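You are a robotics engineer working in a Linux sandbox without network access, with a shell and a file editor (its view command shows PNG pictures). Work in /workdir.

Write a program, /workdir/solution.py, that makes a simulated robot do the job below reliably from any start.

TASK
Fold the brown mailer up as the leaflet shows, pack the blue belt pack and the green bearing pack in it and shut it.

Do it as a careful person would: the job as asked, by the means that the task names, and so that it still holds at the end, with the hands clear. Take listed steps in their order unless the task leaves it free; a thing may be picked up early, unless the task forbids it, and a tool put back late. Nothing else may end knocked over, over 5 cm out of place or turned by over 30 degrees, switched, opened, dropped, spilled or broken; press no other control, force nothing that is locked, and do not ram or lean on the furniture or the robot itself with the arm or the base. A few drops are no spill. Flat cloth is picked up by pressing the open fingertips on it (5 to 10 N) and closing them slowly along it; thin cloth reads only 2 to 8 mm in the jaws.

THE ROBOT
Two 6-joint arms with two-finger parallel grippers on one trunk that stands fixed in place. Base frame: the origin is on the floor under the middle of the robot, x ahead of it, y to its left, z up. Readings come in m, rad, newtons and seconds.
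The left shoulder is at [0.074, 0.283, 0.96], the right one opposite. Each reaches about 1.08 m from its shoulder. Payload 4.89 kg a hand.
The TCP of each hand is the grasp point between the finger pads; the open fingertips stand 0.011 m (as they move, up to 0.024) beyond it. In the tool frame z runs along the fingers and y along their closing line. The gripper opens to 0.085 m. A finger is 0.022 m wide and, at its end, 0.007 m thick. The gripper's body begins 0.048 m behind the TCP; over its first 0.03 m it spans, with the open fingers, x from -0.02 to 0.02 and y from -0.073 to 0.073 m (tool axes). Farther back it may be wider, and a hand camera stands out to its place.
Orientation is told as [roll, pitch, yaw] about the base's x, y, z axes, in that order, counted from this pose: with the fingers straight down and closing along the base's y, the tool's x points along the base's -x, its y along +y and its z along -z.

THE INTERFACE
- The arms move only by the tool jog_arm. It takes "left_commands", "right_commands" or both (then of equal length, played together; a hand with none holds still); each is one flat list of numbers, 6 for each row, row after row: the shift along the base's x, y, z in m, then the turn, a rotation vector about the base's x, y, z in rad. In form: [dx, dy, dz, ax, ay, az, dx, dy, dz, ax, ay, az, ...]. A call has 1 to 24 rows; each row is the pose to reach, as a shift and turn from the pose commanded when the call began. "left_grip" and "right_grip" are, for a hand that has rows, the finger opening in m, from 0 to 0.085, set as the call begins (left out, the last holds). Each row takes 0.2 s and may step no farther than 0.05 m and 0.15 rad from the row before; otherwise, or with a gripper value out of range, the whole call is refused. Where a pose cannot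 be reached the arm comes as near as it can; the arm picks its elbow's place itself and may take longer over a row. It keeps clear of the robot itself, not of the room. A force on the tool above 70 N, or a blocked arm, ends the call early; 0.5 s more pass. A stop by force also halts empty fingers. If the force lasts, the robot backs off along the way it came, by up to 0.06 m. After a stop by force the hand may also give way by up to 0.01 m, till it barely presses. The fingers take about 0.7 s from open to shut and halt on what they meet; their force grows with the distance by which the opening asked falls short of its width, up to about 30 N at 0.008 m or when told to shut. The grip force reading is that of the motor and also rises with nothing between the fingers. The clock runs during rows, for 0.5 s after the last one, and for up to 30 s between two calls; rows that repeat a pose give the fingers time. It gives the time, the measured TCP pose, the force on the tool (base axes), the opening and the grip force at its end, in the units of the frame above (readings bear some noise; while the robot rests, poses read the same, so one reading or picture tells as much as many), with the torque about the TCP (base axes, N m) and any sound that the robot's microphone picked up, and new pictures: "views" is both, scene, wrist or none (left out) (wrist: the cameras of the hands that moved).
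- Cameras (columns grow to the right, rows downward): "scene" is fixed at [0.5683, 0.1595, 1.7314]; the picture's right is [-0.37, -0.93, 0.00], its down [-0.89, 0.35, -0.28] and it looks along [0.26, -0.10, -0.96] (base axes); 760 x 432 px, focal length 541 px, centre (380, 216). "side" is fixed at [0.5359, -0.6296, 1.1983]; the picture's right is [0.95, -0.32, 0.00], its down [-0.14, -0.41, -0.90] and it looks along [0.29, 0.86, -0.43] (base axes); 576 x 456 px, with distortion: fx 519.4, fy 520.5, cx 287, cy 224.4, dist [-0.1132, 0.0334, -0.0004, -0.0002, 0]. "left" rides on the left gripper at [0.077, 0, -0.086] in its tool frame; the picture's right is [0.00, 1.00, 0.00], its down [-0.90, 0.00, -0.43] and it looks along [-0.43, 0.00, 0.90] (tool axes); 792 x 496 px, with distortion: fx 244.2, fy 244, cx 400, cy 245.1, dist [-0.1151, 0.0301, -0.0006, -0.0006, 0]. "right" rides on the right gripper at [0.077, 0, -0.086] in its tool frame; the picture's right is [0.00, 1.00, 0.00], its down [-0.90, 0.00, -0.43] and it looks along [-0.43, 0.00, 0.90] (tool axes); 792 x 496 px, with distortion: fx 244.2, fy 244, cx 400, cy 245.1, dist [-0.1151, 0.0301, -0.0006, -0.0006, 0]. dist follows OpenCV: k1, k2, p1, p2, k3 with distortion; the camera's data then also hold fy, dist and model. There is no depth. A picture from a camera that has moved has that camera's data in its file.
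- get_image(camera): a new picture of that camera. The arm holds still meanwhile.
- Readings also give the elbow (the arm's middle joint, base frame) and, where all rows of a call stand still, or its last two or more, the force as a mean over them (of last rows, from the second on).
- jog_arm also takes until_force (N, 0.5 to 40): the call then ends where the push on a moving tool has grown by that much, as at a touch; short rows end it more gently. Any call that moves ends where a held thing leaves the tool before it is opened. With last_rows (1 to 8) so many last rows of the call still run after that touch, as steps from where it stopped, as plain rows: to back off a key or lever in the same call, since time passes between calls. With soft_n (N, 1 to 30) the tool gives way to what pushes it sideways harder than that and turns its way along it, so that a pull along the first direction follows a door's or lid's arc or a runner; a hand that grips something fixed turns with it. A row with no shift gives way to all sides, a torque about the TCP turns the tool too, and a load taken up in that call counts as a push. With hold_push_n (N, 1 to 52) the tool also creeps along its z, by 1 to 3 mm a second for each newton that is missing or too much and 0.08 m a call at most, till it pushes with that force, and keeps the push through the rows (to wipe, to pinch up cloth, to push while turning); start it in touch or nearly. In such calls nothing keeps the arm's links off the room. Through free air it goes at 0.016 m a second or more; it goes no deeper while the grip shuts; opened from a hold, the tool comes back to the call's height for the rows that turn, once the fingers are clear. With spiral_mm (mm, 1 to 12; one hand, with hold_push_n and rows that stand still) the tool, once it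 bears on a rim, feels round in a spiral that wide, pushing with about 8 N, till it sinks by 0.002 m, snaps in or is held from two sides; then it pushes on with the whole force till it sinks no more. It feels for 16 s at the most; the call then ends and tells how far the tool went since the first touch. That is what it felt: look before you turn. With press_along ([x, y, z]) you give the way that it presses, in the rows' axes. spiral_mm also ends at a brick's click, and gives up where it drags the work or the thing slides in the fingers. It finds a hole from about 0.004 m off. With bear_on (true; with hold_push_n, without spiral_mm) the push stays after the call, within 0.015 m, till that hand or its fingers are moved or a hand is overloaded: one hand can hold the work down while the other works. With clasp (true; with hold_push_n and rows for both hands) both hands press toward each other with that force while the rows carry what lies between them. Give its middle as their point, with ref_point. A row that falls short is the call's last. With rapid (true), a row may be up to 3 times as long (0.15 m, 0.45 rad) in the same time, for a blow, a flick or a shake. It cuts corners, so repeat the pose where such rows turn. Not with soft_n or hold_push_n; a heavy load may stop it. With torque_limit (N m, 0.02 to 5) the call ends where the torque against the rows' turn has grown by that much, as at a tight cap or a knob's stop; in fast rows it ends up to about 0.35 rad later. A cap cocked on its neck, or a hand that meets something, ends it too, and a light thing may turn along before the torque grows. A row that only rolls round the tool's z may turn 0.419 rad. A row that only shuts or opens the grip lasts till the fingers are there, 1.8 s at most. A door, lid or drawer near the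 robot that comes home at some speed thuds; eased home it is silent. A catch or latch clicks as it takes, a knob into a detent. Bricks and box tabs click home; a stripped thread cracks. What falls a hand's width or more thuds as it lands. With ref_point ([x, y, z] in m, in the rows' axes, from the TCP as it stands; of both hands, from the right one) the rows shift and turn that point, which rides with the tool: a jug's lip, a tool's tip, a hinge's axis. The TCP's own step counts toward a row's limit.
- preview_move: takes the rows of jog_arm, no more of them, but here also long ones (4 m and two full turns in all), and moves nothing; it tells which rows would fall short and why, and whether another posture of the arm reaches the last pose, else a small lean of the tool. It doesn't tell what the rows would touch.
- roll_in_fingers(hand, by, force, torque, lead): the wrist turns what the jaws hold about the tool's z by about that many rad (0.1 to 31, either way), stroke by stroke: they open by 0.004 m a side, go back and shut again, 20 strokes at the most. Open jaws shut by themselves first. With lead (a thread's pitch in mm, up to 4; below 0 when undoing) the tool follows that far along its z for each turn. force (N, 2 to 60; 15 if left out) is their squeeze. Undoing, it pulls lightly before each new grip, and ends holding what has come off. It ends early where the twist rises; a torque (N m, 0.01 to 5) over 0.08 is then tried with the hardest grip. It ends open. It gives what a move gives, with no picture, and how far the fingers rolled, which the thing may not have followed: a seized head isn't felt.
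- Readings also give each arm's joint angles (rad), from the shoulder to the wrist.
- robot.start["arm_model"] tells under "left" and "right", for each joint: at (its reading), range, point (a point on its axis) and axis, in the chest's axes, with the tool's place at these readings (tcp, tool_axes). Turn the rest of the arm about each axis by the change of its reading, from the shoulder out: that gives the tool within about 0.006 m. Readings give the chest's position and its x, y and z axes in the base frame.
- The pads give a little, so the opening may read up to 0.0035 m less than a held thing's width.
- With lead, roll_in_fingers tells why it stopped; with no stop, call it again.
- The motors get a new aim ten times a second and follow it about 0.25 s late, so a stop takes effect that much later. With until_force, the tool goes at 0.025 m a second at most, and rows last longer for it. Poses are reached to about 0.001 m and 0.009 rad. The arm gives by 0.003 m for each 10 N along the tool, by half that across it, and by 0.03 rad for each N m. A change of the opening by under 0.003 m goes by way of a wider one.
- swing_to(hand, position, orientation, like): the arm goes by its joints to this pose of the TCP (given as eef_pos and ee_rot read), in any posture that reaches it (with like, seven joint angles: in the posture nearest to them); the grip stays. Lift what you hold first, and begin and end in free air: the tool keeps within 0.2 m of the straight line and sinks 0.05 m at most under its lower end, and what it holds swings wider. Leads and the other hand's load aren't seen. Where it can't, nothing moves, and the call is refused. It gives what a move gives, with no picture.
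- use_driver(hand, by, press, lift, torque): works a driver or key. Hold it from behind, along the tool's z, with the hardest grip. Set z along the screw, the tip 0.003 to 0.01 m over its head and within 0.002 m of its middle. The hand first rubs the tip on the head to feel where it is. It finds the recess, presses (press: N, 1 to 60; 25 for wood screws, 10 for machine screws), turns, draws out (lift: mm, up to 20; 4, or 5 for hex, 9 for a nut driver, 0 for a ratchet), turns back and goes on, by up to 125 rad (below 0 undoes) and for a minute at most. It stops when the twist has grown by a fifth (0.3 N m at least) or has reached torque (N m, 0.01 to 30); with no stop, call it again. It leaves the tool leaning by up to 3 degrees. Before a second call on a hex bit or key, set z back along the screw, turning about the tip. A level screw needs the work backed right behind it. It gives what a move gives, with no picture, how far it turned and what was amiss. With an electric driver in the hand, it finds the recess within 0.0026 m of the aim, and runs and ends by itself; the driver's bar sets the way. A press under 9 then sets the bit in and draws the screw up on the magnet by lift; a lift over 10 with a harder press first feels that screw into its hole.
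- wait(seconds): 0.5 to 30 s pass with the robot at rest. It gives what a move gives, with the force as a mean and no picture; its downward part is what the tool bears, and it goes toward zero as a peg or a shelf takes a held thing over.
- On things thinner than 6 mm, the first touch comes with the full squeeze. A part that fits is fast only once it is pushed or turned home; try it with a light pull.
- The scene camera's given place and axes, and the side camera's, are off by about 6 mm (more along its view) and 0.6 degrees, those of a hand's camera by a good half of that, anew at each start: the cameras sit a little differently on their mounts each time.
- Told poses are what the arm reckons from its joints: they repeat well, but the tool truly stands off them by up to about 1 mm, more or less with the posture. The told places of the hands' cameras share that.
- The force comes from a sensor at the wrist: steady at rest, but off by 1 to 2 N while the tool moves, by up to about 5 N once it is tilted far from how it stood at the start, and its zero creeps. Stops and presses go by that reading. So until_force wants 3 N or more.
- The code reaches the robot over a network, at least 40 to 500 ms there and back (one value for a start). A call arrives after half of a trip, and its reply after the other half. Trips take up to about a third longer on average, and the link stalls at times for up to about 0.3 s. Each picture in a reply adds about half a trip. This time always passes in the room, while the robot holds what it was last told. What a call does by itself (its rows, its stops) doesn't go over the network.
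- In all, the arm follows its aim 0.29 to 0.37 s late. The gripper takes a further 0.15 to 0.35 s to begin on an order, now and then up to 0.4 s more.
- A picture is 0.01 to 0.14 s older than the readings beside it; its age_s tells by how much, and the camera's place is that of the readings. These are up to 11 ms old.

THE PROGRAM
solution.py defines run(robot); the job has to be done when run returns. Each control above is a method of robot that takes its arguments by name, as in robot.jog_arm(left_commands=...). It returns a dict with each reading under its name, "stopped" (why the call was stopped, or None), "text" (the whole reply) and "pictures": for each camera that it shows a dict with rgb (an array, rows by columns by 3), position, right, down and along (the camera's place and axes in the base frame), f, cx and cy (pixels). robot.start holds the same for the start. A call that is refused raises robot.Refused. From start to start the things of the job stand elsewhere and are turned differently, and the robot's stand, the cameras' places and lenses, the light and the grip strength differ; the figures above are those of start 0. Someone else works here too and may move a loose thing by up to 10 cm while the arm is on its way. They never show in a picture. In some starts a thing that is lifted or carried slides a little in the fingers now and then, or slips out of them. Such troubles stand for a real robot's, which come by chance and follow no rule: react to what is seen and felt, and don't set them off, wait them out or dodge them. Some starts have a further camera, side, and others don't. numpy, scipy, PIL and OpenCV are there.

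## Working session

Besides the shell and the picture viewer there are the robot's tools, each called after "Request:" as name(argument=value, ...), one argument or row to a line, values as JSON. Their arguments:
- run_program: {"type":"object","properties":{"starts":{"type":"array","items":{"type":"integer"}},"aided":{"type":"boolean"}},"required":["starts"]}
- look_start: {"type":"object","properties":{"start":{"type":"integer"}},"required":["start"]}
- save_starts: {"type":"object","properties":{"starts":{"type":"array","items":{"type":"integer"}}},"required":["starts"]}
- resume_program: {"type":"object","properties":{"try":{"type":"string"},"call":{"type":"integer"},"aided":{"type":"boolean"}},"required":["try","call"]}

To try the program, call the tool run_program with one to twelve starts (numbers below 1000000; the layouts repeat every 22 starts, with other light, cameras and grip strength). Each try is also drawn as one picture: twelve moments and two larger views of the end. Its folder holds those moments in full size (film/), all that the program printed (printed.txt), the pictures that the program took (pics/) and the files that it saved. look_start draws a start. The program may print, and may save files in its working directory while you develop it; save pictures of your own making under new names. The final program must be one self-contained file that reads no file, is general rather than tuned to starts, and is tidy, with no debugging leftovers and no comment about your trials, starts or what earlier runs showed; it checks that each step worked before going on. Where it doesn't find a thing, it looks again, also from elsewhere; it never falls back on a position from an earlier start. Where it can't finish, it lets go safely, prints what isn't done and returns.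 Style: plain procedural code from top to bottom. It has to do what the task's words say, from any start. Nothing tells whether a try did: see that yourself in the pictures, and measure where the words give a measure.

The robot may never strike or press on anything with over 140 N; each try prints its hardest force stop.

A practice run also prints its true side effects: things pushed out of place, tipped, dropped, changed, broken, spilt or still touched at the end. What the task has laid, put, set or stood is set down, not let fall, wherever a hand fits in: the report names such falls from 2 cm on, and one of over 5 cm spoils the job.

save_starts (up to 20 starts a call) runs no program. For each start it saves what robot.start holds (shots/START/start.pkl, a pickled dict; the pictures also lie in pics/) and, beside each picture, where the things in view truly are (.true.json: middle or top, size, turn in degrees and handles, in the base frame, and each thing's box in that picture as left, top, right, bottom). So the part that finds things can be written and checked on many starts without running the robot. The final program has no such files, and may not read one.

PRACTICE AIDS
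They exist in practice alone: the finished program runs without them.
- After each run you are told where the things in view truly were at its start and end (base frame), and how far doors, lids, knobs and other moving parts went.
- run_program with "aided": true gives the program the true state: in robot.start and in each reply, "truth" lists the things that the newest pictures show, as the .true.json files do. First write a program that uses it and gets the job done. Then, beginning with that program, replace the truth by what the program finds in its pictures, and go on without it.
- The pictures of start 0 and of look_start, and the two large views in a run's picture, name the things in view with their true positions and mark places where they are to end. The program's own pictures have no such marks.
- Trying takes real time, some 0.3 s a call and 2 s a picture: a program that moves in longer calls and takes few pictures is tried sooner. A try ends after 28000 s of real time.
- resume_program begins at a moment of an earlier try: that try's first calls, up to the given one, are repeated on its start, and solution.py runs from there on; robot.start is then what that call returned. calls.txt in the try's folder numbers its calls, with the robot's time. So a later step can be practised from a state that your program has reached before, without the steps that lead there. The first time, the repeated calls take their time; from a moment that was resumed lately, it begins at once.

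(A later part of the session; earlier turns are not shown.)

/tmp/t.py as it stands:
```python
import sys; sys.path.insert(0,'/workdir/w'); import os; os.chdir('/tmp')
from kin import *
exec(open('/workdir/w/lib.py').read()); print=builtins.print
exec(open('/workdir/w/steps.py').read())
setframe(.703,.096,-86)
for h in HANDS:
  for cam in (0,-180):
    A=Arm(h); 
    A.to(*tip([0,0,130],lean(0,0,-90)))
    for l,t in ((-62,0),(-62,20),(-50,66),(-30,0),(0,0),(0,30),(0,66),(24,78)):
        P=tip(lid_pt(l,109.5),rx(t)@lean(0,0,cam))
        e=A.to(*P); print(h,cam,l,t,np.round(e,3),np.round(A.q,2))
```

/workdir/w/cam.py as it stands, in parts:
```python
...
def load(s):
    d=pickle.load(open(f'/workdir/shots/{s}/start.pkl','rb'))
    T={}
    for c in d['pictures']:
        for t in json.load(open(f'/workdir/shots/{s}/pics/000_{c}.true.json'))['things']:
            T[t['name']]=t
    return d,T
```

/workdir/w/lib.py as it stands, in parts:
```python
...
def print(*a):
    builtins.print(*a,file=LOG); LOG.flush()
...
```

```bash
cd /workdir && sed -n 1,360p n/d_steps.py
```

```text
# ---------------------------------------------------------------- finding the blank

def find_blank():
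    """Find the flat blank roughly, with any camera, from higher up if need be."""
    for attempt in range(3):
        for camera in ('scene',) + HANDS:
            shot, = take(camera)
            q = spot_blank(shot)
            if q is None or not learn_card(shot, q):
                continue
            q, agree, _ = fit_mailer([shot], q, {'x': 20, 'y': 20, 'yaw': 10, 'z': 20}, (16, 10, 6, 4, 3))
            if agree > 0.7:
                S['mailer'] = q
                return shot
        both(lambda h: (vec(450 + 100 * attempt, -SIDE[h] * (450 - 250 * attempt), 1080), DOWN))
    raise GiveUp('the flat mailer was not found')


def calibrate(shots, height_slack):
    """Find how the hand cameras sit on their mounts, and with that where the blank lies."""
    slack = {(h, i): 3 if i < 3 else 0.35 for h in HANDS for i in range(6)}
    guess = {**S['mailer'], **dict.fromkeys(slack, 0.0)}
    return fit_mailer(shots, guess, {**slack, 'x': 20, 'y': 20, 'yaw': 3, 'z': height_slack})[:2]


def survey():
    """Look at the blank from several sides; find the table's edge and the packs."""
    for _ in range(3):
        first, shots = find_blank(), []
        q = S['mailer']
        for swing in (55, -55):
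            both(lambda h: (vec(q['x'] - 70, q['y'] - SIDE[h] * 150, q['z'] + 195), rz(SIDE[h] * swing) @ DOWN), 0)
            shots += take(*HANDS)
        for shot in shots:
            learn_card(shot, q)
        S['mailer'], agree = calibrate(shots, 20)
        edge = find_edge(shots, S['mailer'])
        if agree > 0.7 and edge:
            break
    else:
        raise GiveUp('the mailer and the edge of its table could not be made out')
    S['survey'], S['edge'] = (shots, S['mailer']), edge
    for name in PACKS:
        S[name] = find_pack(shots + [first], S['mailer'], name, to_base((0, 100, 0)), 450)


def overhang():
    """How far the middle of the base lies behind the table's edge, and how far it is turned from it."""
    yaw, point = S['edge']
    return (to_base((0, 0, 0))[:2] - point) @ vec(-sin(yaw), cos(yaw)), wrap(S['mailer']['yaw'] - yaw)


def corner(h, end, gap, z):
    """A shut finger in the corner behind (end 1) or before (end -1) a side panel of the flat blank."""
    R = lean(10 if end > 0 else 0, -90)
    return tip((SIDE[h] * (148 + gap), end * (56 + gap), z), R, offset=(11 * end, 0, 0))


def hover_over_corners(end):
    for _ in range(4):
        before = S['mailer']
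        both(lambda h: corner(h, end, 5, 110), 0)
        look()
        if np.hypot(S['mailer']['x'] - before['x'], S['mailer']['y'] - before['y']) < 12:
            return
    raise GiveUp('the mailer does not lie still')


def feel_table():
    """Touch the table beside the blank, and correct the cameras by its true height."""
    for _ in range(3):
        hover_over_corners(1)
        both(lambda h: corner(h, 1, 5, 14))
        heights = []
        for h in HANDS:
            go(h, corner(h, 1, 5, -12), until_force=3, pause=0)
            p, R = measured(h)
            heights.append((p + R @ vec(11, 0, tip_depth(0)))[2] + 0.4)
        if abs(heights[0] - heights[1]) < 1.8:
            break
    else:
        raise GiveUp('the fingers did not get down beside the mailer')
    now = S['mailer']
    shots, surveyed = S.pop('survey')
    S['mailer'] = {**surveyed, 'z': np.mean(heights)}
    q, _ = calibrate(shots, 0.01)
    S['edge'] = find_edge(shots, q) or S['edge']
    S['mailer'] = {**q, **{k: now[k] + q[k] - surveyed[k] for k in ('x', 'y', 'yaw')}}


def drag_blank(end):
    """With the fingers in two corners, bring the blank square to the table's edge, its front wall over it."""
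    start = S['mailer']
    yaw, point = S['edge']
    along, inward = vec(cos(yaw), sin(yaw)), vec(-sin(yaw), cos(yaw))
    offset = np.clip(to_base((0, 0, 0))[:2] @ along, -150, -100)
    goal = offset * along + (point @ inward + INSET) * inward
    change = {'x': goal[0] - start['x'], 'y': goal[1] - start['y'], 'yaw': wrap(yaw - start['yaw'])}
    paths = {h: [] for h in HANDS}
    for t in np.linspace(0, 1, 8):
        S['mailer'] = {**start, **{k: start[k] + t * d for k, d in change.items()}}
        for h in HANDS:
            paths[h].append(corner(h, end, 0, 0.2))
    move(paths, step=12)
    both(lambda h: [corner(h, end, 3, 2), corner(h, end, 3, 100)])
    look()


def bring_to_edge():
    """Have the blank lie with its front over the table's edge, where a finger can get under it."""
    for _ in range(4):
        inset, skew = overhang()
        if abs(inset - INSET) < 4 and abs(skew) < 2:
            return
        end = 1 if inset + 2.6 * abs(skew) > INSET + 2 else -1
        if tip_of('left')[2] > 10:
            hover_over_corners(end)
            both(lambda h: corner(h, end, 5, 12))
            both(lambda h: corner(h, end, 5, 0.2), until_force=8)
        drag_blank(end)
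    raise GiveUp("the mailer could not be brought to the table's edge")


# ---------------------------------------------------------------- walls and ears

def raise_back_wall():
    """Tip the blank over the table's edge, slip a finger under the lid and swing the back wall up."""
    under = lean(63, 180, 0)
    holder = lambda x, y, z: tip((x, y, z), lean(52, -90), 60, (11, 0, 0))

    def arc(a):
        swing, gap = 20 * np.clip((a - 30) / 60, 0, 1), np.interp(a, [10, 60, 140], [12, 9, 10])
        point = (-72, 56.5 + 118 * cos(a) + gap * sin(a), 1.5 + 118 * sin(a) - gap * cos(a))
        return tip(point, lean(63, 180 - swing, -swing))

    move({'left': tip((-175, 175, 67), under), 'right': holder(0, -100, 25)}, {'right': 60}, pause=0)
    go('right', holder(0, -100, -24), step=8)
    go('left', [tip((-150, 175, 42), under), tip((-72, 175, 14), under)], step=20, pause=0)
    go('right', holder(0, -100, 10), step=8, pause=0)
    go('right', [holder(0, -100, 55), holder(-10, -8, 55), holder(-10, -8, 20)], pause=0)
    bear_down('right', 28)
    go('left', [arc(a) for a in range(20, 131, 10)])
    go('left', [arc(a) for a in (135, 140, 143, 146)], pause=2)
    away = tip((-190, 135, 100), lean(63, 160, -20))
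    go('left', [arc(a) for a in range(130, 49, -10)] + [away, home('left')])
    ease_off('right', 64)
    go('right', [holder(-10, -8, 50), holder(0, -130, 80), holder(150, -150, 100)])


def base_holder(h, x, y, z):
    return tip((SIDE[h] * x, y, z), lean(), 40)


def hold_base(h):
    go(h, [base_holder(h, *p) for p in ((200, 5, 130), (32, 5, 110), (32, 17, 50), (32, 17, 14))], 40)
    bear_down(h, 25)


def free_base(h):
    ease_off(h, 44)
    go(h, [base_holder(h, 32, 10, 50), base_holder(h, 32, 5, 110), home(h)], 0)


def raise_front_wall():
    """From under the overhang, swing the front wall up and well past upright, so that it stays."""
    finger = lambda x, y, z: tip((x, y, z), lean(45, -90))

    def arc(a):
        r, gap = np.interp(a, [0, 90], [50, 42]), np.interp(a, [0, 45, 90, 135, 180], [15, 13, 9, 2, 9])
        return finger(62, -56.5 - r * cos(a) - gap * sin(a), 1.5 + r * sin(a) - gap * cos(a))

    go('right', [finger(150, -150, 100), finger(62, -150, 40), finger(62, -150, -22), finger(62, -112, -22)], 0)
    go('right', [arc(a) for a in range(10, 161, 10)])
    go('right', [arc(a) for a in range(165, 186, 5)], until_force=12, pause=0)
    away = [finger(62, -120, 60), finger(90, -120, 110), tip((190, -30, 130), lean(20, 0))]
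    go('right', [arc(a) for a in range(165, 59, -15)] + away)


def fold_ear(h, wall):
    """Push an ear round its crease until it nearly lies on its wall; it springs back to square."""
    s, end, tilt = SIDE[h], (1 if wall == 'back' else -1), S['mailer'][wall]
    up, inward, out = vec(0, end * cos(tilt), sin(tilt)), vec(0, -end * sin(tilt), cos(tilt)), vec(s, 0, 0)
    crease = vec(s * 90, end * 56.5, 1.5) + 24 * up

    def point(a, gap=10):
        return crease + 36 * (cos(a) * out + sin(a) * inward) + gap * (sin(a) * out - cos(a) * inward)

    def hand(a):
        pitch = np.interp(a, [30, 120], [-end * (95 - tilt), 12 * (end > 0)])
        return rx(pitch) @ lean(np.interp(a, [30, 110], [45, 25]), outward(h))

    behind = point(0, 28)
    go(h, [tip((s * 180, behind[1], 110), hand(0)), tip((s * 175, behind[1], 50), hand(0)), tip(behind, hand(0))], 0)
    go(h, [tip(point(a), hand(a)) for a in np.linspace(0, 160, 12)])
    away = [tip((s * 150, end * 45, 45), hand(60)), tip((s * 180, end * 45, 110), hand(60))]
    go(h, [tip(point(a), hand(a)) for a in np.linspace(145, 60, 6)] + away)


def fold_ears(h):
    fold(lambda: fold_ear(h, 'front'), [h], f'the {h} front ear', **{h + ' front ear': 83})
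    fold(lambda: fold_ear(h, 'back'), [h], f'the {h} back ear', **{h + ' back ear': 83, h + ' wing': 47})


def lift_side(h):
    """From under the overhang, crease a side panel so that it stands off the table."""
    s = SIDE[h]
    finger = lambda x, y, z: tip((s * x, y, z), lean(50, -90))

    def arc(a):
        gap = np.interp(a, [0, 90], [13, 8])
        return finger(93.3 + 95 * cos(a) + gap * sin(a), np.interp(a, [0, 15], [-46, -40]),
                      1.5 + 95 * sin(a) - gap * cos(a))

    go(h, [finger(190, -90, 100), finger(188, -80, -25), finger(188, -47, -25)], 0)
    go(h, [arc(a) for a in range(0, 81, 10)])
    away = [shifted(arc(20), (0, -45, 0)), shifted(arc(20), (s * 40, -45, 90)), tip((s * 220, -20, 135), lean(15, -90))]
    go(h, [arc(a) for a in range(70, 19, -10)] + away)


def right_walls(h):
    """Push the long walls back up, which the folding of their ears has bent outward."""
    for end in (1, -1):
        finger = lambda x, y, z: tip((SIDE[h] * x, end * y, z), rx(-end * 20) @ lean(45, outward(h)))
        go(h, [finger(180, 100, 110), finger(150, 100, 50), finger(76, 100, 42)], 0, pause=0)
        go(h, finger(76, 66, 42), step=12)
        go(h, [finger(76, 100, 42), finger(150, 100, 50), finger(180, 100, 110)], pause=0)
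    go(h, home(h))


# ---------------------------------------------------------------- rolling the sides

def hold_ears(h):
    """Pinch the tips of two ears and draw them down, which sets both long walls upright."""
    jaws = lambda x, y, z: tip((SIDE[h] * x, y, z), lean(35, -90))
    go(h, [jaws(150, -40, 120), jaws(94, -20, 80), jaws(93, 8.5, 30)], 26)
    go(h, jaws(91, 8.5, 30), 0, pause=3)
    if opening_of(h) < 1.5:
        raise GiveUp('the ears were not caught')
    go(h, jaws(91, 8.5, 1), step=5)
    go(h, jaws(91, 7, tip_of(h)[2] - 1), step=4)


def free_ears(h):
    go(h, [here(h, (0, 0, 2)), here(h, (0, -25, 60)), here(h, (SIDE[h] * 70, -40, 110)), home(h)], 24)


def lean_lid_back(h):
    """Bend the lid back, out of the way of the inner walls and the packs."""
    s, R = SIDE[h], lean(30, -90)
    arc = lambda a: tip((s * 30, 56.5 + 80 * sin(a) - 6 * cos(a), 59.5 + 80 * cos(a) + 6 * sin(a)), R)
    go(h, [tip((s * 150, 0, 170), R), tip((s * 30, 0, 150), R), arc(-10)] + [arc(a) for a in range(0, 101, 10)], 0)
    go(h, [arc(a) for a in range(95, 9, -15)] + [tip((s * 150, 0, 170), R), home(h)])


def inner_wall_point(bend, r):
    """A point r along the inner wall when that is bent so far from the outer wall, and the wall's normal."""
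    top = min(0.62 * bend, 45 + 0.25 * bend)
    crease = vec(93.3 - 6.8 * sin(top), 59.5 + 6.8 * cos(top))
    return crease + r * vec(-sin(bend), cos(bend)), vec(cos(bend), sin(bend))


def wrap_side(h):
    """One open finger raises a side and rolls its inner wall over; then the jaws close on both walls."""
    s = SIDE[h]
    hand = lambda tilt: lean(tilt, outward(h)) @ ry(-15)
    finger = lambda x, z, tilt=48: tip((s * x, -4, z), hand(tilt), 59, (0, s * 32.5, -1))
    path = [finger(93.3 + 99 * cos(a) + 4.5 * sin(a), 1.5 + 99 * sin(a) - 4.5 * cos(a)) for a in range(40, 91, 10)]
    for bend in range(10, 91, 10):
        point, normal = inner_wall_point(bend, np.interp(bend, [20, 50, 80, 90], [32, 22, 22, 30]))
        path.append(finger(*(point + 4.5 * normal), np.interp(bend, [60, 90], [48, 42])))
    go(h, [finger(245, 120), finger(235, 62), finger(200, 62)], 59)
    go(h, path)
    for bend in (100, 120, 135, 150, 165):
        point, normal = inner_wall_point(bend, np.interp(bend, [120, 150], [36, 48]))
        inner, outer = point + 1.5 * normal, vec(95.3, np.interp(bend, [120, 150], [24, 11]))
        span, middle = outer - inner, (outer + inner) / 2
        width = np.linalg.norm(span)
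        pose = tip((s * middle[0], -4, middle[1]), hand(np.degrees(np.arctan2(-span[1], span[0]))), width)
        go(h, pose, pause=0)
        go(h, pose, width, pause=2)
    go(h, tip((s * 89.5, -4, 15), hand(0)), 0, step=3, pause=3)
    if not 6 < opening_of(h) < 14:
        raise GiveUp(f'the {h} side did not roll over')


def latch_side(h, ear_hand=None):
    """With the jaws still round the roll, press it down with the palm until its tabs click home."""
    jaws = lambda y, z, tilt: tip((SIDE[h] * 89.5, y, z), lean(tilt, -90))
    set_grip(h, 13)
    go(h, [jaws(12, 27, 30), jaws(34, 34, 48)], step=8)
    go(h, jaws(34, 14, 48), until_force=8, pause=0)
    set_grip(h, 7)
    press(h, 25)
    if ear_hand:
        set_grip(ear_hand, 24)
    for attempt in range(4):
        if attempt:
            press(h, 12, 13)
            press(h, 6, 0)
            press(h, 6, 7.5)
        press(h, 45 if attempt < 2 else 52, pause=8)
        if S['clicks']:
            press(h, 8, 0)
            return
    raise GiveUp(f'the tabs of the {h} side did not click home')


def roll_side(h, ear_hand=None):
    S['clicks'] = 0
    wrap_side(h)
    latch_side(h, ear_hand)
    square = ('outer', 'top', 'inner', 'front ear', 'back ear')
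    S['mailer'] = {**S['mailer'], **{f'{h} {name}': 90.0 for name in square}, 'front': 88.0, 'back': 86.0}


def release_roll(h):
    ease_off(h, 34, (0, -6, 14))
    go(h, [here(h, (0, -35, 50)), here(h, (SIDE[h] * 90, -45, 105)), home(h)])


def slide_onto_table():
    """Slide the box, by its left roll, fully onto the table and midway between the packs."""
    sides = [to_mailer(S[name][1])[0] for name in PACKS if S[name]]
    middle = np.mean(sides) if len(sides) == 2 else 0
    place = to_base((0, 0, 0)) @ frame()[0][:, 0]
    by = vec(np.clip(place + np.clip(middle, -60, 60), -190, -80) - place, 68 - overhang()[0], 0)
    go('left', here('left', by), step=15, hold_push_n=2, press_along=[0, 0, -1])
    S['mailer'] = {**S['mailer'], **dict(zip('xy', to_base(by)))}
    release_roll('left')


# ---------------------------------------------------------------- packing

def seek_pack(name):
    """Where a pack lies now: looked for where it was, then all round, then from elsewhere."""
    views = [(0, 135), (120, 170), (-40, 220)]
    for attempt, (y, z) in enumerate(views):
        if attempt:
            both(lambda h: tip((SIDE[h] * 230, y, z), lean(25, -90)))
        shots = take(*HANDS)
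        found = S[name] and find_pack(shots, S['mailer'], name, S[name][1], 190)
        found = found or find_pack(shots + take('scene'), S['mailer'], name, to_base((0, 120, 0)), 450)
        if found:
            S[name] = found
            if attempt:
                both(home)
            return
    raise GiveUp(f'the {name} pack was not found')


def pack_place(name):
    """Middle of a pack and the azimuth of its length, in the mailer's frame."""
    _, place, yaw = S[name]
    return to_mailer(place) * [1, 1, 0], wrap(yaw - S['mailer']['yaw'], 180)


def in_box(name):
    x, y, _ = pack_place(name)[0]
    return abs(x) < 85 and abs(y) < 55
```

```bash
cd /workdir && sed -n 360,700p n/d_steps.py
```

```text
    return abs(x) < 85 and abs(y) < 55


def grip_pose(grip, middle, azimuth, height):
    """The hand's pose on a pack that lies so, with the pack's underside at this height."""
    camera = azimuth + grip['camera']
    R = rz(camera) @ rx(grip['roll']) @ lean(grip['tilt'], 0, 0)
    low = 3.5 + 11 * sin(grip['tilt']) + grip['width'] / 2 * sin(abs(grip['roll']))
    return tip(middle + rz(camera) @ vec(grip['shift'], 0, height + low), R, grip['width'])


def choose_grip(name):
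    """The plainest grip on a pack that an arm can reach and that keeps the hand off the mailer."""
    middle, azimuth = pack_place(name)
    length, width = PACKS[name]
    floor = 3 if in_box(name) else 0
    choices = []
    for h in HANDS:
        for camera in (-180, -90, 0, 90, -270):
            across = camera % 180 == 0
            if not -205 < azimuth + camera < 25 or not across and length > 80:
                continue
            for tilt in (0, 15, 25, 33, 41):
                for roll in (0, -7, 7, -13, 13) if across else (0,):
                    for shift in (0, length / 2 - 14) if across else (0,):
                        grip = {'hand': h, 'camera': camera, 'tilt': tilt, 'roll': roll, 'shift': shift,
                                'width': width if across else length, 'floor': floor}
                        grip['final'] = across == (name == 'blue') and not (roll or shift or tilt)
                        pose = grip_pose(grip, middle, azimuth, floor)
                        if reach_to_spare(h, pose) > 12:
                            cost = tilt + 3 * abs(roll) + shift / 3 + 30 * (not grip['final'])
                            choices.append((cost + 100 * (SIDE[h] * middle[0] < -60) - SIDE[h] * middle[0] / 99, grip))
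    for _, grip in sorted(choices, key=lambda c: c[0]):
        if clearance(grip_pose(grip, middle, azimuth, floor), min(85, grip['width'] + 22)) > 3:
            return grip
    return None


def over_pack(grip, name, back):
    p, R = grip_pose(grip, *pack_place(name), grip['floor'])
    return p - back * R[:, 2], R


def pick_up(name):
    """Look at a pack from close by and grip it. Gives the grip, or None if it is to be tried again."""
    grip = choose_grip(name)
    if grip is None:
        raise GiveUp(f'the {name} pack lies where no hand can take it')
    h, expected = grip['hand'], S[name]
    back = next((d for d in (110, 85, 60) if reach_to_spare(h, over_pack(grip, name, d)) > 5), 40)
    hover = over_pack(grip, name, back)
    x, y, _ = to_mailer(hover[0])
    way = [] if in_box(name) else [(to_base((SIDE[h] * max(abs(x), 230), min(y, 120), 150)), hover[1])]
    go(h, way + [hover], 85)
    S[name] = find_pack(take(h), S['mailer'], name, expected[1], 170)
    if S[name] and np.linalg.norm(S[name][1] - expected[1]) < 25 and abs(wrap(S[name][2] - expected[2], 180)) < 12:
        grip['camera'] += wrap(expected[2] - S['mailer']['yaw'], 180) - pack_place(name)[1]
        grip['camera'] = 90 * round(grip['camera'] / 90)
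        go(h, over_pack(grip, name, 28), min(85, grip['width'] + 22))
        if go(h, over_pack(grip, name, 0), until_force=9):
            set_grip(h, 0)
            if holding(grip):
                return grip
        go(h, [here(h), hover], min(85, grip['width'] + 22))
    go(h, way + [home(h)])
    return None


def holding(grip):
    return -6 < opening_of(grip['hand']) - grip['width'] < 3


def carry(name, grip):
    """Set the pack down in the box or, if the grip does not allow that, beside it for a new grip."""
    h, s = grip['hand'], SIDE[grip['hand']]
    middle, azimuth = pack_place(name)
    squared = -90 - grip['camera'] if name == 'green' and grip['final'] else 0
    if not grip['final']:
        squared = azimuth if abs(azimuth) < 30 else wrap(np.clip(azimuth + grip['camera'], -170, -10) - grip['camera'])
    elif name == 'blue':
        squared = (0 if azimuth + grip['camera'] > -90 else -180) - grip['camera']
    at = lambda x, y, z, a=squared: grip_pose(grip, vec(x, y, 0), a, z)
    spot = (0, 0 if name == 'blue' else -19, 3) if grip['final'] else (s * 225, 25, 0)
    if in_box(name):
        path = [at(*middle[:2], 20, azimuth)] + ([] if grip['final'] else [at(0, 0, 75), at(*spot[:2], 75)])
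    else:
        wide = s * max(s * middle[0], 225)
        path = [at(*middle[:2], 10, azimuth), at(wide, min(middle[1], 200), 10, azimuth), at(s * 225, 25, 10)]
        if grip['final']:
            path += [at(s * 185, spot[1], 10), at(s * 175, spot[1], 75), at(*spot[:2], 75)]
    for leg in (path, [at(*spot[:2], spot[2] + 12)]):
        if not go(h, leg, carrying=True) or not holding(grip):
            break
    else:
        go(h, at(*spot[:2], spot[2] - 3), until_force=4, pause=0, carrying=True)
    S[name] = (0, to_base((*tip_of(h)[:2], 16)), S['mailer']['yaw'] + squared)
    go(h, here(h, (0, 0, 0.5)), min(85, grip['width'] + 8), pause=3)
    go(h, [here(h, (0, 0, max(0, 120 - tip_of(h)[2]))), home(h)])


def push_blue_back():
    """Make room for the green pack before the blue one."""
    x, y, _ = pack_place('blue')[0]
    finger = lambda y, z: tip((np.clip(x, -25, 25), y, z), lean())
    start = max(y - 40, -41)
    go('left', [finger(-20, 120), finger(start, 70), finger(start, 30)], 0)
    if go('left', finger(start, 9), until_force=6, pause=0):
        go('left', finger(-4, 9), step=12)
    go('left', [here('left', (0, -6, 1)), finger(-14, 110), home('left')])


def lies_right(name):
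    (x, y, _), azimuth = pack_place(name)
    length, width = PACKS[name]
    half_x = (length * cos(azimuth) + width * abs(sin(azimuth))) / 2
    half_y = (length * abs(sin(azimuth)) + width * cos(azimuth)) / 2
    return abs(x) + half_x < 78 and (y - half_y > 2 if name == 'blue' else y - half_y > -48 and y + half_y < 12)


def stow(name):
    for _ in range(9):
        seek_pack(name)
        (x, y, _), azimuth = pack_place(name)
        if in_box(name) and lies_right(name):
            return
        if name == 'blue' and abs(x) < 22 and -6 < y < 55 and abs(azimuth) < 12:
            push_blue_back()
            look()
        else:
            grip = pick_up(name)
            if grip:
                carry(name, grip)
                look()
    raise GiveUp(f'the {name} pack could not be laid in the box')


# ---------------------------------------------------------------- shutting

def on_lid(angle, along, before=0, x=0):
    """A point so far along the lid and before its inner face; the angle counts from upright."""
    return vec(x, 56.5 - along * sin(angle) - before * cos(angle), 59.5 + along * cos(angle) - before * sin(angle))


def lid_angle():
    return S['mailer']['back'] + S['mailer']['lid'] - 90


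def hold_box(y):
    """The right hand holds the box down by its right roll."""
    finger = lambda x, z: tip((x, y, z), lean(20, 0, 0), offset=(-11, 0, 0))
    go('right', [finger(150, 120), finger(88, 85), finger(88, 70)], 0)
    bear_down('right', 18)


def free_box():
    ease_off('right')
    go('right', [here('right', (60, 0, 50)), home('right')])


def on_flap(lid, tilt, along):
    """The left jaws on the flap, their tips so far along it from its crease."""
    return tip(on_lid(lid, 109.5) + along * vec(0, -sin(tilt), cos(tilt)), rx(tilt) @ lean(camera=-180))


def take_lid():
    """Raise the lid with open jaws astride its flap, and pinch it."""
    def astride(lid, tilt, depth, gap=0):
        point = on_lid(lid, 161) - depth * vec(0, -sin(tilt), cos(tilt)) - (28.5 - gap) * vec(0, cos(tilt), sin(tilt))
        return tip(point, rx(tilt) @ lean(camera=-180), 60)

    start = min(lid_angle(), -10)
    tilt = lambda lid: np.interp(lid, [-50, -10], [15, 0])
    approach = [astride(start, tilt(start), depth, 14) for depth in (-40, -25, 20)]
    go('left', [shifted(approach[0], (-120, -60, 10))] + approach[1:], 60)
    go('left', [astride(a, tilt(a), np.interp(a, [-45, -5], [20, 44])) for a in np.linspace(start, 0, 7)])
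    go('left', on_flap(0, 0, -12), 24, step=12)
    set_grip('left', 0)
    if not 1.5 < opening_of('left') < 7:
        raise GiveUp('the lid was not caught')


def crease_wings():
    """While the left hand holds the lid, the right one wipes each wing flat; it springs back to square."""
    ease_off('right')
    go('right', [here('right', (50, -20, 40)), tip((150, -40, 135), lean(65, -90))], pause=0)
    for s in (1, -1):
        finger = lambda x, before: tip(on_lid(0, 74, before, s * x), lean(65, -90), offset=(-11, 0, 0))
        go('right', [finger(145, 75), finger(145, 14)], pause=0)
        go('right', [finger(*p) for p in ((133, 15), (112, 28), (90, 34), (70, 34), (56, 26), (50, 16))], step=10)
        go('right', finger(48, 3), until_force=5, pause=0)
        go('right', [finger(50, 25), finger(56, 45), finger(56, 75)], step=15, pause=0)
    go('right', [tip((150, -40, 135), lean(65, -90)), home('right')])


def crease_flap():
    """Bend the flap far over, then bring the lid forward so that it stays near upright."""
    set_grip('left', 12)
    go('left', on_flap(0, 0, 4), pause=0)
    set_grip('left', 0)
    go('left', [on_flap(a, np.interp(a, [-62, 0], [58, 0]), 4) for a in range(-8, -63, -6)])
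    go('left', [on_flap(a, np.interp(a, [-56, 0, 16], [58, 62, 70]), 4) for a in range(-56, 17, 8)])
    go('left', [on_flap(a, 64, 4) for a in (6, -4)], pause=0)
    set_grip('left', 40)
    go('left', [on_flap(-4, 64, 80), tip((-110, -60, 220), rx(30) @ lean(camera=-180)), home('left')])


def shut_lid():
    """One open finger brings the lid down while the other turns the flap in behind the front wall."""
    R = lean(camera=-180)
    rear = lambda y, z: tip((-20, y - 35, z), R, 70)
    behind = lambda lid, below: rear(*on_lid(lid, 109.5 - below, -1.5)[1:])
    start = lid_angle()
    _, y, z = on_lid(start, 109.5)
    go('left', [tip((-170, 30, 225), R), rear(y + 14, max(z + 52, 200)), rear(y + 14, z - 22)], 85)
    go('left', [behind(a, 22) for a in np.linspace(start, 58, 8)], 78)
    go('left', here('left'), 70, pause=2)
    go('left', [behind(58, 50), behind(58, 76)], step=8)
    go('left', [behind(*p) for p in ((62, 76), (66, 74), (72, 70), (76, 58), (82, 52), (88, 50))], step=4)
    go('left', rear(-2, 50), until_force=14, pause=0)
    go('left', [rear(-2, 130), tip((-170, -10, 200), R), home('left')])


# ---------------------------------------------------------------- the job

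def fold_walls():
    fold(raise_back_wall, ['left'], 'the back wall', back=72, left_wing=18)
    hold_base('left')
    fold(raise_front_wall, ['right'], 'the front wall', front=80)


def fold_all_ears():
    fold_ears('right')
    free_base('left')
    look()
    hold_base('right')
    fold_ears('left')


def prepare_sides():
    fold(lambda: lift_side('left'), ['left'], 'the left side', left_outer=35)
    right_walls('left')
    free_base('right')
    look(front=80, back=72)
    hold_ears('right')
    S['mailer'] = {**S['mailer'], 'front': 91.0, 'back': 88.0}
    fold(lambda: lean_lid_back('left'), ['left'], 'the lid', lid=-52)


def roll_left():
    roll_side('left', 'right')
    free_ears('right')
    look('right')


def roll_right():
    fold(lambda: lift_side('right'), ['right'], 'the right side', right_outer=35)
    roll_side('right')
    release_roll('right')
    slide_onto_table()
    look()


def pack_both():
    for name in PACKS:
        stow(name)


def crease_lid():
    hold_box(-30)
    take_lid()
    crease_wings()
    hold_box(-30)
    crease_flap()
    free_box()
    S['mailer'] = {**S['mailer'], 'back': 90.0, 'lid': -5.0, 'flap': 58.0, 'left wing': 90.0, 'right wing': 90.0}
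    look()


def shut():
    for _ in range(3):
        hold_box(-15)
        shut_lid()
        free_box()
        if look(lid=90, flap=90) and lid_angle() > 85:
            return
    raise GiveUp('the lid would not stay shut')


def let_go():
    """Open the hands and take them up and away."""
    for h in HANDS:
        try:
            S['aim'][h] = measured(h)
            go(h, (S['aim'][h][0] + vec(0, 0, 2), S['aim'][h][1]), min(85, opening_of(h) + 20), pause=3)
            p, R = measured(h)
            S['aim'][h] = p, R
            go(h, [(p - 50 * R[:, 2], R), (p - 50 * R[:, 2] + vec(-20, 0, 70), R)], until_force=15)
        except (GiveUp, S['robot'].Refused):
            print(f'The {h} hand could not be drawn back.')


def run(robot):
    S.update(robot=robot, reply=robot.start, clicks=0)
    S['aim'] = {h: measured(h) for h in HANDS}
    try:
        survey()
        feel_table()
        bring_to_edge()
        fold_walls()
        fold_all_ears()
        prepare_sides()
        roll_left()
        roll_right()
        pack_both()
        crease_lid()
        shut()
        print('The mailer is folded, packed and shut.')
    except (GiveUp, robot.Refused) as trouble:
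        let_go()
        print(f'Not done, the mailer is not packed and shut: {trouble}.')
```

```bash
cd /workdir && cat n/z_dev.py n/t.py mk lg w/kin.py w/dry.py
```

```text
# ======== DEV LAYER ========
import inspect as _insp, pickle as _pk, time as _tm, base64 as _b64
_L=open('log.txt','w'); _D=[]; _T={}; _N=[0]
_NM={'front wall':'front','back wall':'back','lid':'lid','tuck flap':'flap'}
for _h in HANDS: _NM.update({_h+' outer wall':_h+' outer',_h+' wall top':_h+' top',_h+' inner wall':_h+' inner',_h+' front ear':_h+' front ear',_h+' back ear':_h+' back ear',_h+' lid wing':_h+' wing'})
_SH={v:(''.join(w[0] for w in v.split()) if ' ' in v else v) for v in _NM.values()}
def _log(*a): print(*a,file=_L); _L.flush()
_SKIP={'move','go','both','<lambda>','jog_arm','get_image','take','<listcomp>','set_grip','_w','fold','_look','_where','_fp'}
def _where():
    f=[x for x in _insp.stack(0)[1:] if x.function not in _SKIP]
    return f[0].function if f[0].function not in('press','bear_down','ease_off') else f[0].function[:4]+'/'+[x.function for x in f if x.function not in('press','bear_down','ease_off')][0]
def _truth(r):
    T={t['name']:t for t in r.get('truth') or []}; _T.update(T); return T
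def _tq(T):
    if 'brown mailer' not in T: return None
    m=T['brown mailer']; a=m['yaw']; A=[(0,0)]; B=[m['centre'][:2]]
    for k,p in {'left outer wall':(-93.3,0),'right outer wall':(93.3,0),'front wall':(0,-56.5),'back wall':(0,56.5)}.items():
        if 'brown mailer '+k in T: A.append(p); B.append(T['brown mailer '+k]['pivot'][:2])
    A=vec(*A); B=1000*vec(*B)
    if len(A)>2:
        a0=A-A.mean(0); b0=B-B.mean(0); a=float(np.clip(np.degrees(np.arctan2((a0[:,0]*b0[:,1]-a0[:,1]*b0[:,0]).sum(),(a0*b0).sum())),a-.5,a+.5))
    return (B-A@rz(a)[:2,:2].T).mean(0),a,m['tilt']
def _tline(T,est=False):
    s=''; t=_tq(T)
    if t and 'mailer' in S: s+='off(%.1f %.1f %.1f t%d)'%(*to_mailer(vec(*t[0],740))[:2],wrap(t[1]-S['mailer']['yaw']),t[2])
    for k,v in _NM.items():
        if 'brown mailer '+k in T:
            a=T['brown mailer '+k]['now']; e=S['mailer'][v] if est else a
            if abs(e-a)>5 or v in('front','back') or abs(a)>3 and not (80<a<95 and (v.endswith(('ear','outer')) or est)): s+=' %s=%.0f'%(_SH[v],a)+('(%.0f)'%e if abs(e-a)>2.5 else '')
    return s
class _Proxy:
    def __init__(s,r): s.r=r; s.start=r.start; s.Refused=r.Refused; s.seen={}
    def get_image(s,camera,quiet=False):
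        r=s.r.get_image(camera=camera); _N[0]+=1; s.seen.update(_truth(r)); p=r['pictures'][camera]
        cv2.imwrite('d%03d_%s.png'%(_N[0],camera),p['rgb'][...,::-1])
        _D.append(dict(n=_N[0],c=camera,cam={k:v for k,v in p.items() if k!='rgb'},truth=r.get('truth'),where=_where(),est=S.get('mailer')))
        _pk.dump(_D,open('data.pkl','wb')); return r
    def jog_arm(s,**k):
        r=s.r.jog_arm(**k); _N[0]+=1; old=S['reply']; S['reply']=r; w=_where(); s.seen={}
        t='#%d %.0fs %s'%(_N[0],r['time_s'],w); hs=[h for h in HANDS if h+'_commands' in k]
        for h in hs: t+=' %s(%.1f %.1f %.1f) F(%.0f %.0f %.0f) w%.1f'%(h[0].upper(),*tip_of(h),*(frame()[0].T@vec(*r[h+'_force'])),opening_of(h)) if 'mailer' in S else ''
        x=[l for l in r['text'].split('\n') if not l.startswith(('left_','right_','time_s','chest','stops so far'))]
        t+=' '+' | '.join('TOUCH' if 'by as much as was asked' in l else l[:150] for l in x)
        if w in WATCH and _AID:
            s.get_image(hs[0]); t+='  >#%d '%_N[0]+_tline(s.seen)
        _log(t); return r
_look0=look
def _look(*a,**k):
    try: ok=_look0(*a,**k)
    finally: _D[-1]['fit']=S['mailer']
    _log('   LOOK #%d %s ok=%d a=%.2f (%.0f %.0f %.1f)'%(_N[0],_where(),ok,S['agree'],S['mailer']['x'],S['mailer']['y'],S['mailer']['yaw']),_tline(S['robot'].seen,True) if _AID else ' '.join('%s=%.0f'%(_SH[k],S['mailer'][k]) for k in _SH if abs(S['mailer'][k])>4 and (' ' not in k or not 80<S['mailer'][k]<96))); return ok
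look=_look
_fp0=find_pack
def _fp(shots,q,name,*a):
    f=_fp0(shots,q,name,*a); t=[v for k,v in _T.items() if k.startswith(name+' b')]
    _log('   PACK',name,len(shots),f and '%.2f (%.0f %.0f) %.0f'%(f[0],*to_mailer(f[1])[:2],wrap(f[2]-S['mailer']['yaw'],180)),t and 'true (%.0f %.0f %.0f) %.0f'%(*to_mailer(1000*vec(*t[0]['centre'])),wrap(t[0]['yaw']-S['mailer']['yaw'],180))); return f
find_pack=_fp
_cg0=choose_grip
def choose_grip(name):
    g=_cg0(name); _log('   GRIP',g and list(g.values())); return g
_STEPS=[l.strip()[:-2] for l in _insp.getsource(run).split('\n') if l.startswith(' '*8) and l.strip().endswith('()') and 'let_go' not in l] if 0 else STEPNAMES
def _wrapstep(name):
    f=globals()[name]
    def _w():
        global RESUME
        if RESUME:
            if RESUME[0]!=name: return
            S.update(_pk.loads(_b64.b64decode(RESUME[2]))); _N[0]=RESUME[1]; RESUME=None
        st=_b64.b64encode(_pk.dumps({k:v for k,v in S.items() if k not in('robot','shots','survey','reply')}|{'reply':{k:v for k,v in S['reply'].items() if k not in('pictures','truth')}})).decode()
        open('states.txt','a').write('%s %d %s\n'%(name,_N[0],st)); _log('== %s call %d'%(name,_N[0]),'edge %.1f %.1f'%overhang() if 'edge' in S else '')
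        if name==STOP: raise SystemExit
        f()
    globals()[name]=_w
for _n in _STEPS: _wrapstep(_n)
_run0=run; _lg0=let_go
def let_go():
    import sys; _log('GIVE UP',repr(sys.exc_info()[1]))
    for c in('scene','left','right'): S['robot'].get_image(c)
    _log(_tline(S['robot'].seen)); _lg0()
def run(robot):
    global _AID
    _AID='truth' in robot.start or RESUME is not None and AIDED
    try: _run0(_Proxy(robot))
    except SystemExit: pass
    except Exception:
        import traceback; _log(traceback.format_exc())
    _log('END cpu %.0f'%_tm.process_time())
import sys,pickle,json,time,glob
sys.path.insert(0,'/workdir/w')
exec(open('/workdir/n/a_base.py').read()); exec(open('/workdir/n/b_see.py').read())
import cam as C
np.set_printoptions(precision=2,suppress=True,linewidth=200)
NAMES={'front wall':'front','back wall':'back','lid':'lid','tuck flap':'flap'}
for h in HANDS:
    NAMES.update({h+' outer wall':h+' outer',h+' wall top':h+' top',h+' inner wall':h+' inner',h+' front ear':h+' front ear',h+' back ear':h+' back ear',h+' lid wing':h+' wing'})
def overlay(shot,q,reach=3):
    im=np.clip(shot['rgb'][...,::-1]*(200/np.percentile(shot['rgb'],95)),0,255).astype(np.uint8).copy()
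    q={**q,**shot.get('fixed',{})}
    m=silhouette(shot,q)[::2,::2]; im[(m-cv2.erode(m,np.ones((2,2))))>0]=(255,0,0)
    mm=match_outline(shot,q,reach)
    if mm:
        R,t=place_panels(q); P=np.einsum('nij,nj->ni',R[mm['panel']],mm['flat'])+t[mm['panel']]; px=project(shot,q,P)[0]
        px=px+mm['normal']*(mm['goal']-(px*mm['normal']).sum(1))[:,None]
        for p in px: cv2.circle(im,(int(round(p[0])),int(round(p[1]))),1,(0,0,255),-1)
    return im
def mos(ims,n=2,sz=None):
    sz=sz or (ims[0].shape[1],ims[0].shape[0]); ims=[cv2.resize(i,sz) for i in ims]
    while len(ims)%n: ims.append(ims[0]*0)
    cv2.imwrite('/tmp/m.png',np.vstack([np.hstack(ims[i:i+n]) for i in range(0,len(ims),n)]))
def truth_q(q,tr):
    q=dict(q); T={t['name']:t for t in tr}
    for k,v in NAMES.items():
        if 'brown mailer '+k in T: q[v]=T['brown mailer '+k]['now']
    if 'brown mailer' in T:
        m=T['brown mailer']; a=m['yaw']; A=[(0,0)]; B=[m['centre'][:2]]
        for k,p in {'left outer wall':(-93.3,0),'right outer wall':(93.3,0),'front wall':(0,-56.5),'back wall':(0,56.5)}.items():
            if 'brown mailer '+k in T: A.append(p); B.append(T['brown mailer '+k]['pivot'][:2])
        A=vec(*A); B=1000*vec(*B)
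        if len(A)>2:
            a0=A-A.mean(0); b0=B-B.mean(0); a=float(np.clip(np.degrees(np.arctan2((a0[:,0]*b0[:,1]-a0[:,1]*b0[:,0]).sum(),(a0*b0).sum())),a-.5,a+.5))
        q['x'],q['y']=(B-A@rz(a)[:2,:2].T).mean(0); q['yaw']=a
    return q
def load_run(r):
    D=pickle.load(open('/workdir/runs/%s/data.pkl'%r,'rb')); q=flat_mailer(0,0,0)
    for d in D:
        q=truth_q(q,d['truth'] or []); d['q']=q
        d['shot']=lambda d=d: make_shot(d['c'],{**d['cam'],'rgb':cv2.imread('/workdir/runs/%s/d%03d_%s.png'%(r,d['n'],d['c']))[...,::-1]})
    return D
CAM={(h,i):(3 if i<3 else 0.35) for h in HANDS for i in range(6)}
#!/usr/bin/env python3
# mk [final] [watch=a,b] [stop=step] [resume=run:step]
import sys,re,os,subprocess
os.chdir('/workdir'); o=dict(a.split('=') if '=' in a else (a,1) for a in sys.argv[1:])
s=''.join(open('n/'+f).read() for f in('a_base.py','b_see.py','c_move.py','d_steps.py'))
if 'final' not in o:
    steps=re.findall(r'^        (\w+)\(\)$',s[s.index('def run('):],re.M); steps.remove('let_go'); res=None
    if 'resume' in o:
        r,st=o['resume'].split(':'); l=[l.split() for l in open('runs/%s/states.txt'%r) if l.split()[0]==st][0]; res=(st,int(l[1]),l[2]); print('resume',r,'call',l[1])
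    s+='\nSTEPNAMES=%r\nWATCH=%r\nSTOP=%r\nRESUME=%r\nAIDED=True\n'%(steps,o.get('watch','').split(','),o.get('stop'),res)+open('n/z_dev.py').read()
open('solution.py','w').write(s); subprocess.run('python3 -m py_compile solution.py; python3 w/chk.py solution.py',shell=True)
#!/bin/bash
# lg run_start [from-regex] [lines] [grep]
d=/workdir/runs/$1; [ -z "$1" ] && d=$(ls -dt /workdir/runs/* | head -1); echo $d; cut -c1-230 $d/log.txt | sed -n "/${2:-.}/,\$p" | grep -E "${4:-.}" | head -${3:-200}; cut -c1-200 $d/printed.txt | tail -2
import numpy as np,pickle
from scipy.spatial.transform import Rotation as Rot
_s=pickle.load(open('/workdir/shots/7/start.pkl','rb'))
IDX=[0,1,3,4,5,6]
class Arm:
    def __init__(s,h):
        m=_s['arm_model'][h]; s.h=h
        s.at=np.array(m['at'])[IDX]; s.rng=np.array(m['range'])[IDX]; s.pt=np.array(m['point'])[IDX]+[0,0,.96]; s.ax=np.array(m['axis'])[IDX]
        s.ax/=np.linalg.norm(s.ax,axis=1)[:,None]
        s.tcp=np.array(m['tcp'])+[0,0,.96]; s.R=np.array(m['tool_axes']).T; s.q=s.at.copy()
    def fk(s,q):
        R=np.eye(3); t=np.zeros(3); P=[];A=[]
        for i in range(6):
            P.append(R@s.pt[i]+t); A.append(R@s.ax[i])
            a=s.ax[i]; d=q[i]-s.at[i]; K=np.array([[0,-a[2],a[1]],[a[2],0,-a[0]],[-a[1],a[0],0]])
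            Q=np.eye(3)+np.sin(d)*K+(1-np.cos(d))*K@K
            t=t+R@(s.pt[i]-Q@s.pt[i]); R=R@Q
        return R@s.tcp+t,R@s.R,np.array(P),np.array(A)
    def ik(s,p,R,q=None,it=40):
        q=(s.q if q is None else q).copy()
        for i in range(it):
            x,Q,P,A=s.fk(q); e=np.r_[p-x,.3*Rot.from_matrix(R@Q.T).as_rotvec()]
            if np.abs(e).max()<1e-4: break
            J=np.vstack([np.cross(A,x-P).T,.3*A.T])
            d=J.T@np.linalg.solve(J@J.T+(1e-5+.5*min(e@e,.01))*np.eye(6),e); d*=min(1,.15/np.abs(d).max())
            q=np.clip(q+d,s.rng[:,0],s.rng[:,1])
        return q,np.linalg.norm(e[:3]),np.linalg.norm(e[3:])/.3
    def to(s,p,R,n=None):
        x,Q,_,_=s.fk(s.q); r=Rot.from_matrix(R@Q.T).as_rotvec()
        n=n or int(max(1,np.linalg.norm(p-x)/.05,np.linalg.norm(r)/.2))
        for i in range(1,n+1):
            s.q,e,a=s.ik(x+(p-x)*i/n,Rot.from_rotvec(r*i/n).as_matrix()@Q)
        return e,a
import sys,os; sys.path.insert(0,'/workdir/w'); os.chdir('/tmp')
from kin import *
import inspect
exec(open('/workdir/w/lib.py').read()); exec(open('/workdir/w/steps.py').read())
class Fake:
    def __init__(s):
        s.A={h:Arm(h) for h in HANDS}; s.c={h:s.A[h].fk(s.A[h].q)[:2] for h in HANDS}; s.w={h:.085 for h in HANDS}; s.bad={}; s.start=s.rep(); s.t=0
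    def rep(s):
        r=dict(stopped=None,text='')
        for h in HANDS:
            p,R=s.c[h]; r[h+'_eef_pos']=p; r[h+'_ee_rot']=Rot.from_matrix(R@R0.T).as_euler('xyz'); r[h+'_force']=np.zeros(3); r[h+'_grip_width']=s.w[h]
        return r
    def jog_arm(s,**k):
        fn=[f.function for f in inspect.stack(0) if f.function not in('jog_arm','move','go','<lambda>','bear','unbear')][0]
        for h in HANDS:
            if h+'_commands' not in k: continue
            s.w[h]=k.get(h+'_grip',s.w[h]); p0,Q=s.c[h]
            for row in np.reshape(k[h+'_commands'],(-1,6)):
                s.c[h]=(p0+row[:3],rv(row[3:])@Q); e,a=s.A[h].to(*s.c[h],n=1); q=s.A[h].q; s.t+=.2
                b=s.bad.setdefault((fn,h),[0,9,9,9,9]); b[0]=max(b[0],e*1000,a*300); b[1]=min(b[1],q[2]); b[2]=min(b[2],abs(np.sin(q[4])))
                b[3]=min(b[3],np.minimum(q-s.A[h].rng[:,0],s.A[h].rng[:,1]-q)[[0,1,3,4,5]].min()); b[4]=min(b[4],s.A[h].fk(q)[2][3:,2].min()-.74)
        return s.rep()
def angles(*a,**k): pass
def frame(): pass
def hinge(k): return (-5 if inspect.stack(0)[1].function[:3]=='job' else -54) if k=='lid' else 70
def guard(n): pass
_sb=slide_back
def slide_back(d):
    _sb(d); setframe(*W([0,d,0])[:2],S['yaw'])
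if __name__=='__main__':
  for g in eval(sys.argv[1]):
    f=Fake(); init(f); setframe(g[0]+.11,g[1],-90); S['packs']=0; job(g)
    builtins.print(g,round(f.t),[(k,np.round(v,2).tolist()) for k,v in f.bad.items() if v[0]>1 or v[1]<.35 or v[2]<.3 or v[3]<.1 or v[4]<.08])
```

```bash
cd /workdir && cat w/cam.py | head -40; python3 - <<'E'
import json
t=json.load(open('/workdir/shots/3/pics/000_scene.true.json')) if __import__('os').path.exists('/workdir/shots/3/pics/000_scene.true.json') else None
print(__import__('os').listdir('/workdir/shots/3'),__import__('os').listdir('/workdir/shots/3/pics'))
print(json.dumps(t)[:3000])
E
```

```text
import numpy as np, cv2, pickle, json
def project(cam, P):
    P=np.asarray(P,float)
    d=P-np.array(cam['position'])
    x=d@np.array(cam['right']); y=d@np.array(cam['down']); z=d@np.array(cam['along'])
    z=np.where(z<1e-4,1e-4,z)
    x=x/z;y=y/z
    if cam.get('dist') is not None:
        k1,k2,p1,p2,k3=cam['dist']
        r2=x*x+y*y
        g=1+k1*r2+k2*r2*r2+k3*r2**3
        x,y=x*g+2*p1*x*y+p2*(r2+2*x*x), y*g+p1*(r2+2*y*y)+2*p2*x*y
    return np.stack([cam['f']*x+cam['cx'],cam.get('fy',cam['f'])*y+cam['cy']],-1)
def ortho(cam, o, ex, ey, xr, yr, res):
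    xs=np.arange(xr[0],xr[1],res); ys=np.arange(yr[1],yr[0],-res)
    X,Y=np.meshgrid(xs,ys)
    P=np.array(o)+X[...,None]*np.array(ex)+Y[...,None]*np.array(ey)
    uv=project(cam,P).astype(np.float32)
    return cv2.remap(cam['rgb'],uv[...,0],uv[...,1],cv2.INTER_CUBIC)
def load(s):
    d=pickle.load(open(f'/workdir/shots/{s}/start.pkl','rb'))
    T={}
    for c in d['pictures']:
        for t in json.load(open(f'/workdir/shots/{s}/pics/000_{c}.true.json'))['things']:
            T[t['name']]=t
    return d,T
['start.pkl', 'pics'] ['000_scene.png', '000_left.json', '000_left.png', '000_side.true.json', '000_scene.json', '000_scene.true.json', '000_right.true.json', '000_right.png', '000_left.true.json', '000_side.json', '000_right.json', '000_side.png']
{"time_s": 0.0, "things": [{"name": "brown mailer", "centre": [0.745, 0.05, 0.741], "size": [0.186, 0.113, 0.003], "yaw": -90.0, "tilt": 0, "foot_top_z": [0.74, 0.743], "box": [347, 207, 444, 304]}, {"name": "blue belt pack", "centre": [0.836, 0.354, 0.748], "size": [0.11, 0.045, 0.016], "yaw": -87.0, "tilt": 0, "foot_top_z": [0.74, 0.756], "box": [303, 112, 352, 157]}, {"name": "brown mailer inside", "top": [0.749, 0.05, 0.743], "size": [0.142, 0.086], "yaw": -90.0}, {"name": "green bearing pack", "centre": [0.858, -0.163, 0.748], "size": [0.075, 0.04, 0.016], "yaw": -85.0, "tilt": 0, "foot_top_z": [0.74, 0.756], "box": [484, 267, 524, 304]}, {"name": "green cloth", "centre": [0.738, -0.399, 0.755], "corners": [[0.743, -0.504, 0.753], [0.863, -0.426, 0.741], [0.73, -0.308, 0.741], [0.655, -0.457, 0.741]], "top_z": 0.799, "own_corners": [[0.784, -0.355, 0.741], [0.672, -0.386, 0.741], [0.655, -0.457, 0.741], [0.863, -0.426, 0.741]], "lies_open": 0.3, "box": [514, 373, 612, 432]}, {"name": "brown mailer left inner wall", "centre":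 [0.745, 0.236, 0.741], "handles": [[0.745, 0.257, 0.741]], "moves": "turns", "axis": [1.0, 0.0, 0.0], "pivot": [0.745, 0.208, 0.741], "now": 0.0, "shut_open": [90.0, 0.0], "box": [311, 173, 361, 222]}, {"name": "brown mailer right inner wall", "centre": [0.746, -0.137, 0.741], "handles": [[0.746, -0.158, 0.741]], "moves": "turns", "axis": [-1.0, 0.0, 0.0], "pivot": [0.746, -0.108, 0.741], "now": 0.0, "shut_open": [90.0, 0.0], "box": [433, 287, 485, 342]}, {"name": "brown mailer left wall top", "centre": [0.745, 0.205, 0.741], "moves": "turns", "axis": [1.0, 0.0, 0.0], "pivot": [0.745, 0.201, 0.741], "now": 0.0, "shut_open": [90.0, 0.0], "box": [327, 189, 363, 224]}, {"name": "brown mailer right wall top", "centre": [0.746, -0.105, 0.741], "moves": "turns", "axis": [-1.0, 0.0, 0.0], "pivot": [0.746, -0.102, 0.741], "now": 0.0, "shut_open": [90.0, 0.0], "box": [430, 285, 465, 324]}, {"name": "purple dusting nozzle", "centre": [0.902, -0.305, 0.779], "size": [0.047, 0.047, 0.079], "yaw": -90.0, "tilt": 0, "foot_top_z": [0.74, 0.819], "box": [558, 305, 596, 329]}, {"name": "brown mailer left outer wall", "centre": [0.745, 0.172, 0.741], "moves": "turns", "axis": [1.0, 0.0, 0.0], "pivot": [0.745, 0.143, 0.741], "now": -0.0, "shut_open": [90.0, 0.0], "box": [328, 189, 382, 243]}, {"name": "brown mailer right front ear", "centre": [0.661, -0.065, 0.741], "handles": [[0.665, -0.085, 0.741]], "moves": "turns", "axis": [-1.0, 0.0, 0.0], "pivot": [0.659, -0.04, 0.741], "now": -0.0, "shut_open": [90.0, 0.0], "box": [390, 303, 423, 334]}, {"name": "brown mailer left front ear", "centre": [0.661, 0.164, 0.741], "handles": [[0.665, 0.184, 0.741]], "moves": "turns", "axis": [1.0, 0.0, 0.0], "pivot": [0.659, 0.139, 0.741], "now": -0.0, "shut_open": [90.0, 0.0], "box": [318, 230, 347, 262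]}, {"name": "brown mailer right outer wall", "centre": [0.746, -0.073, 0.741], "moves": "turns", "axis": [-1.0, 0.0, 0.0], "pivot": [0.745, -0.044, 0.74
```

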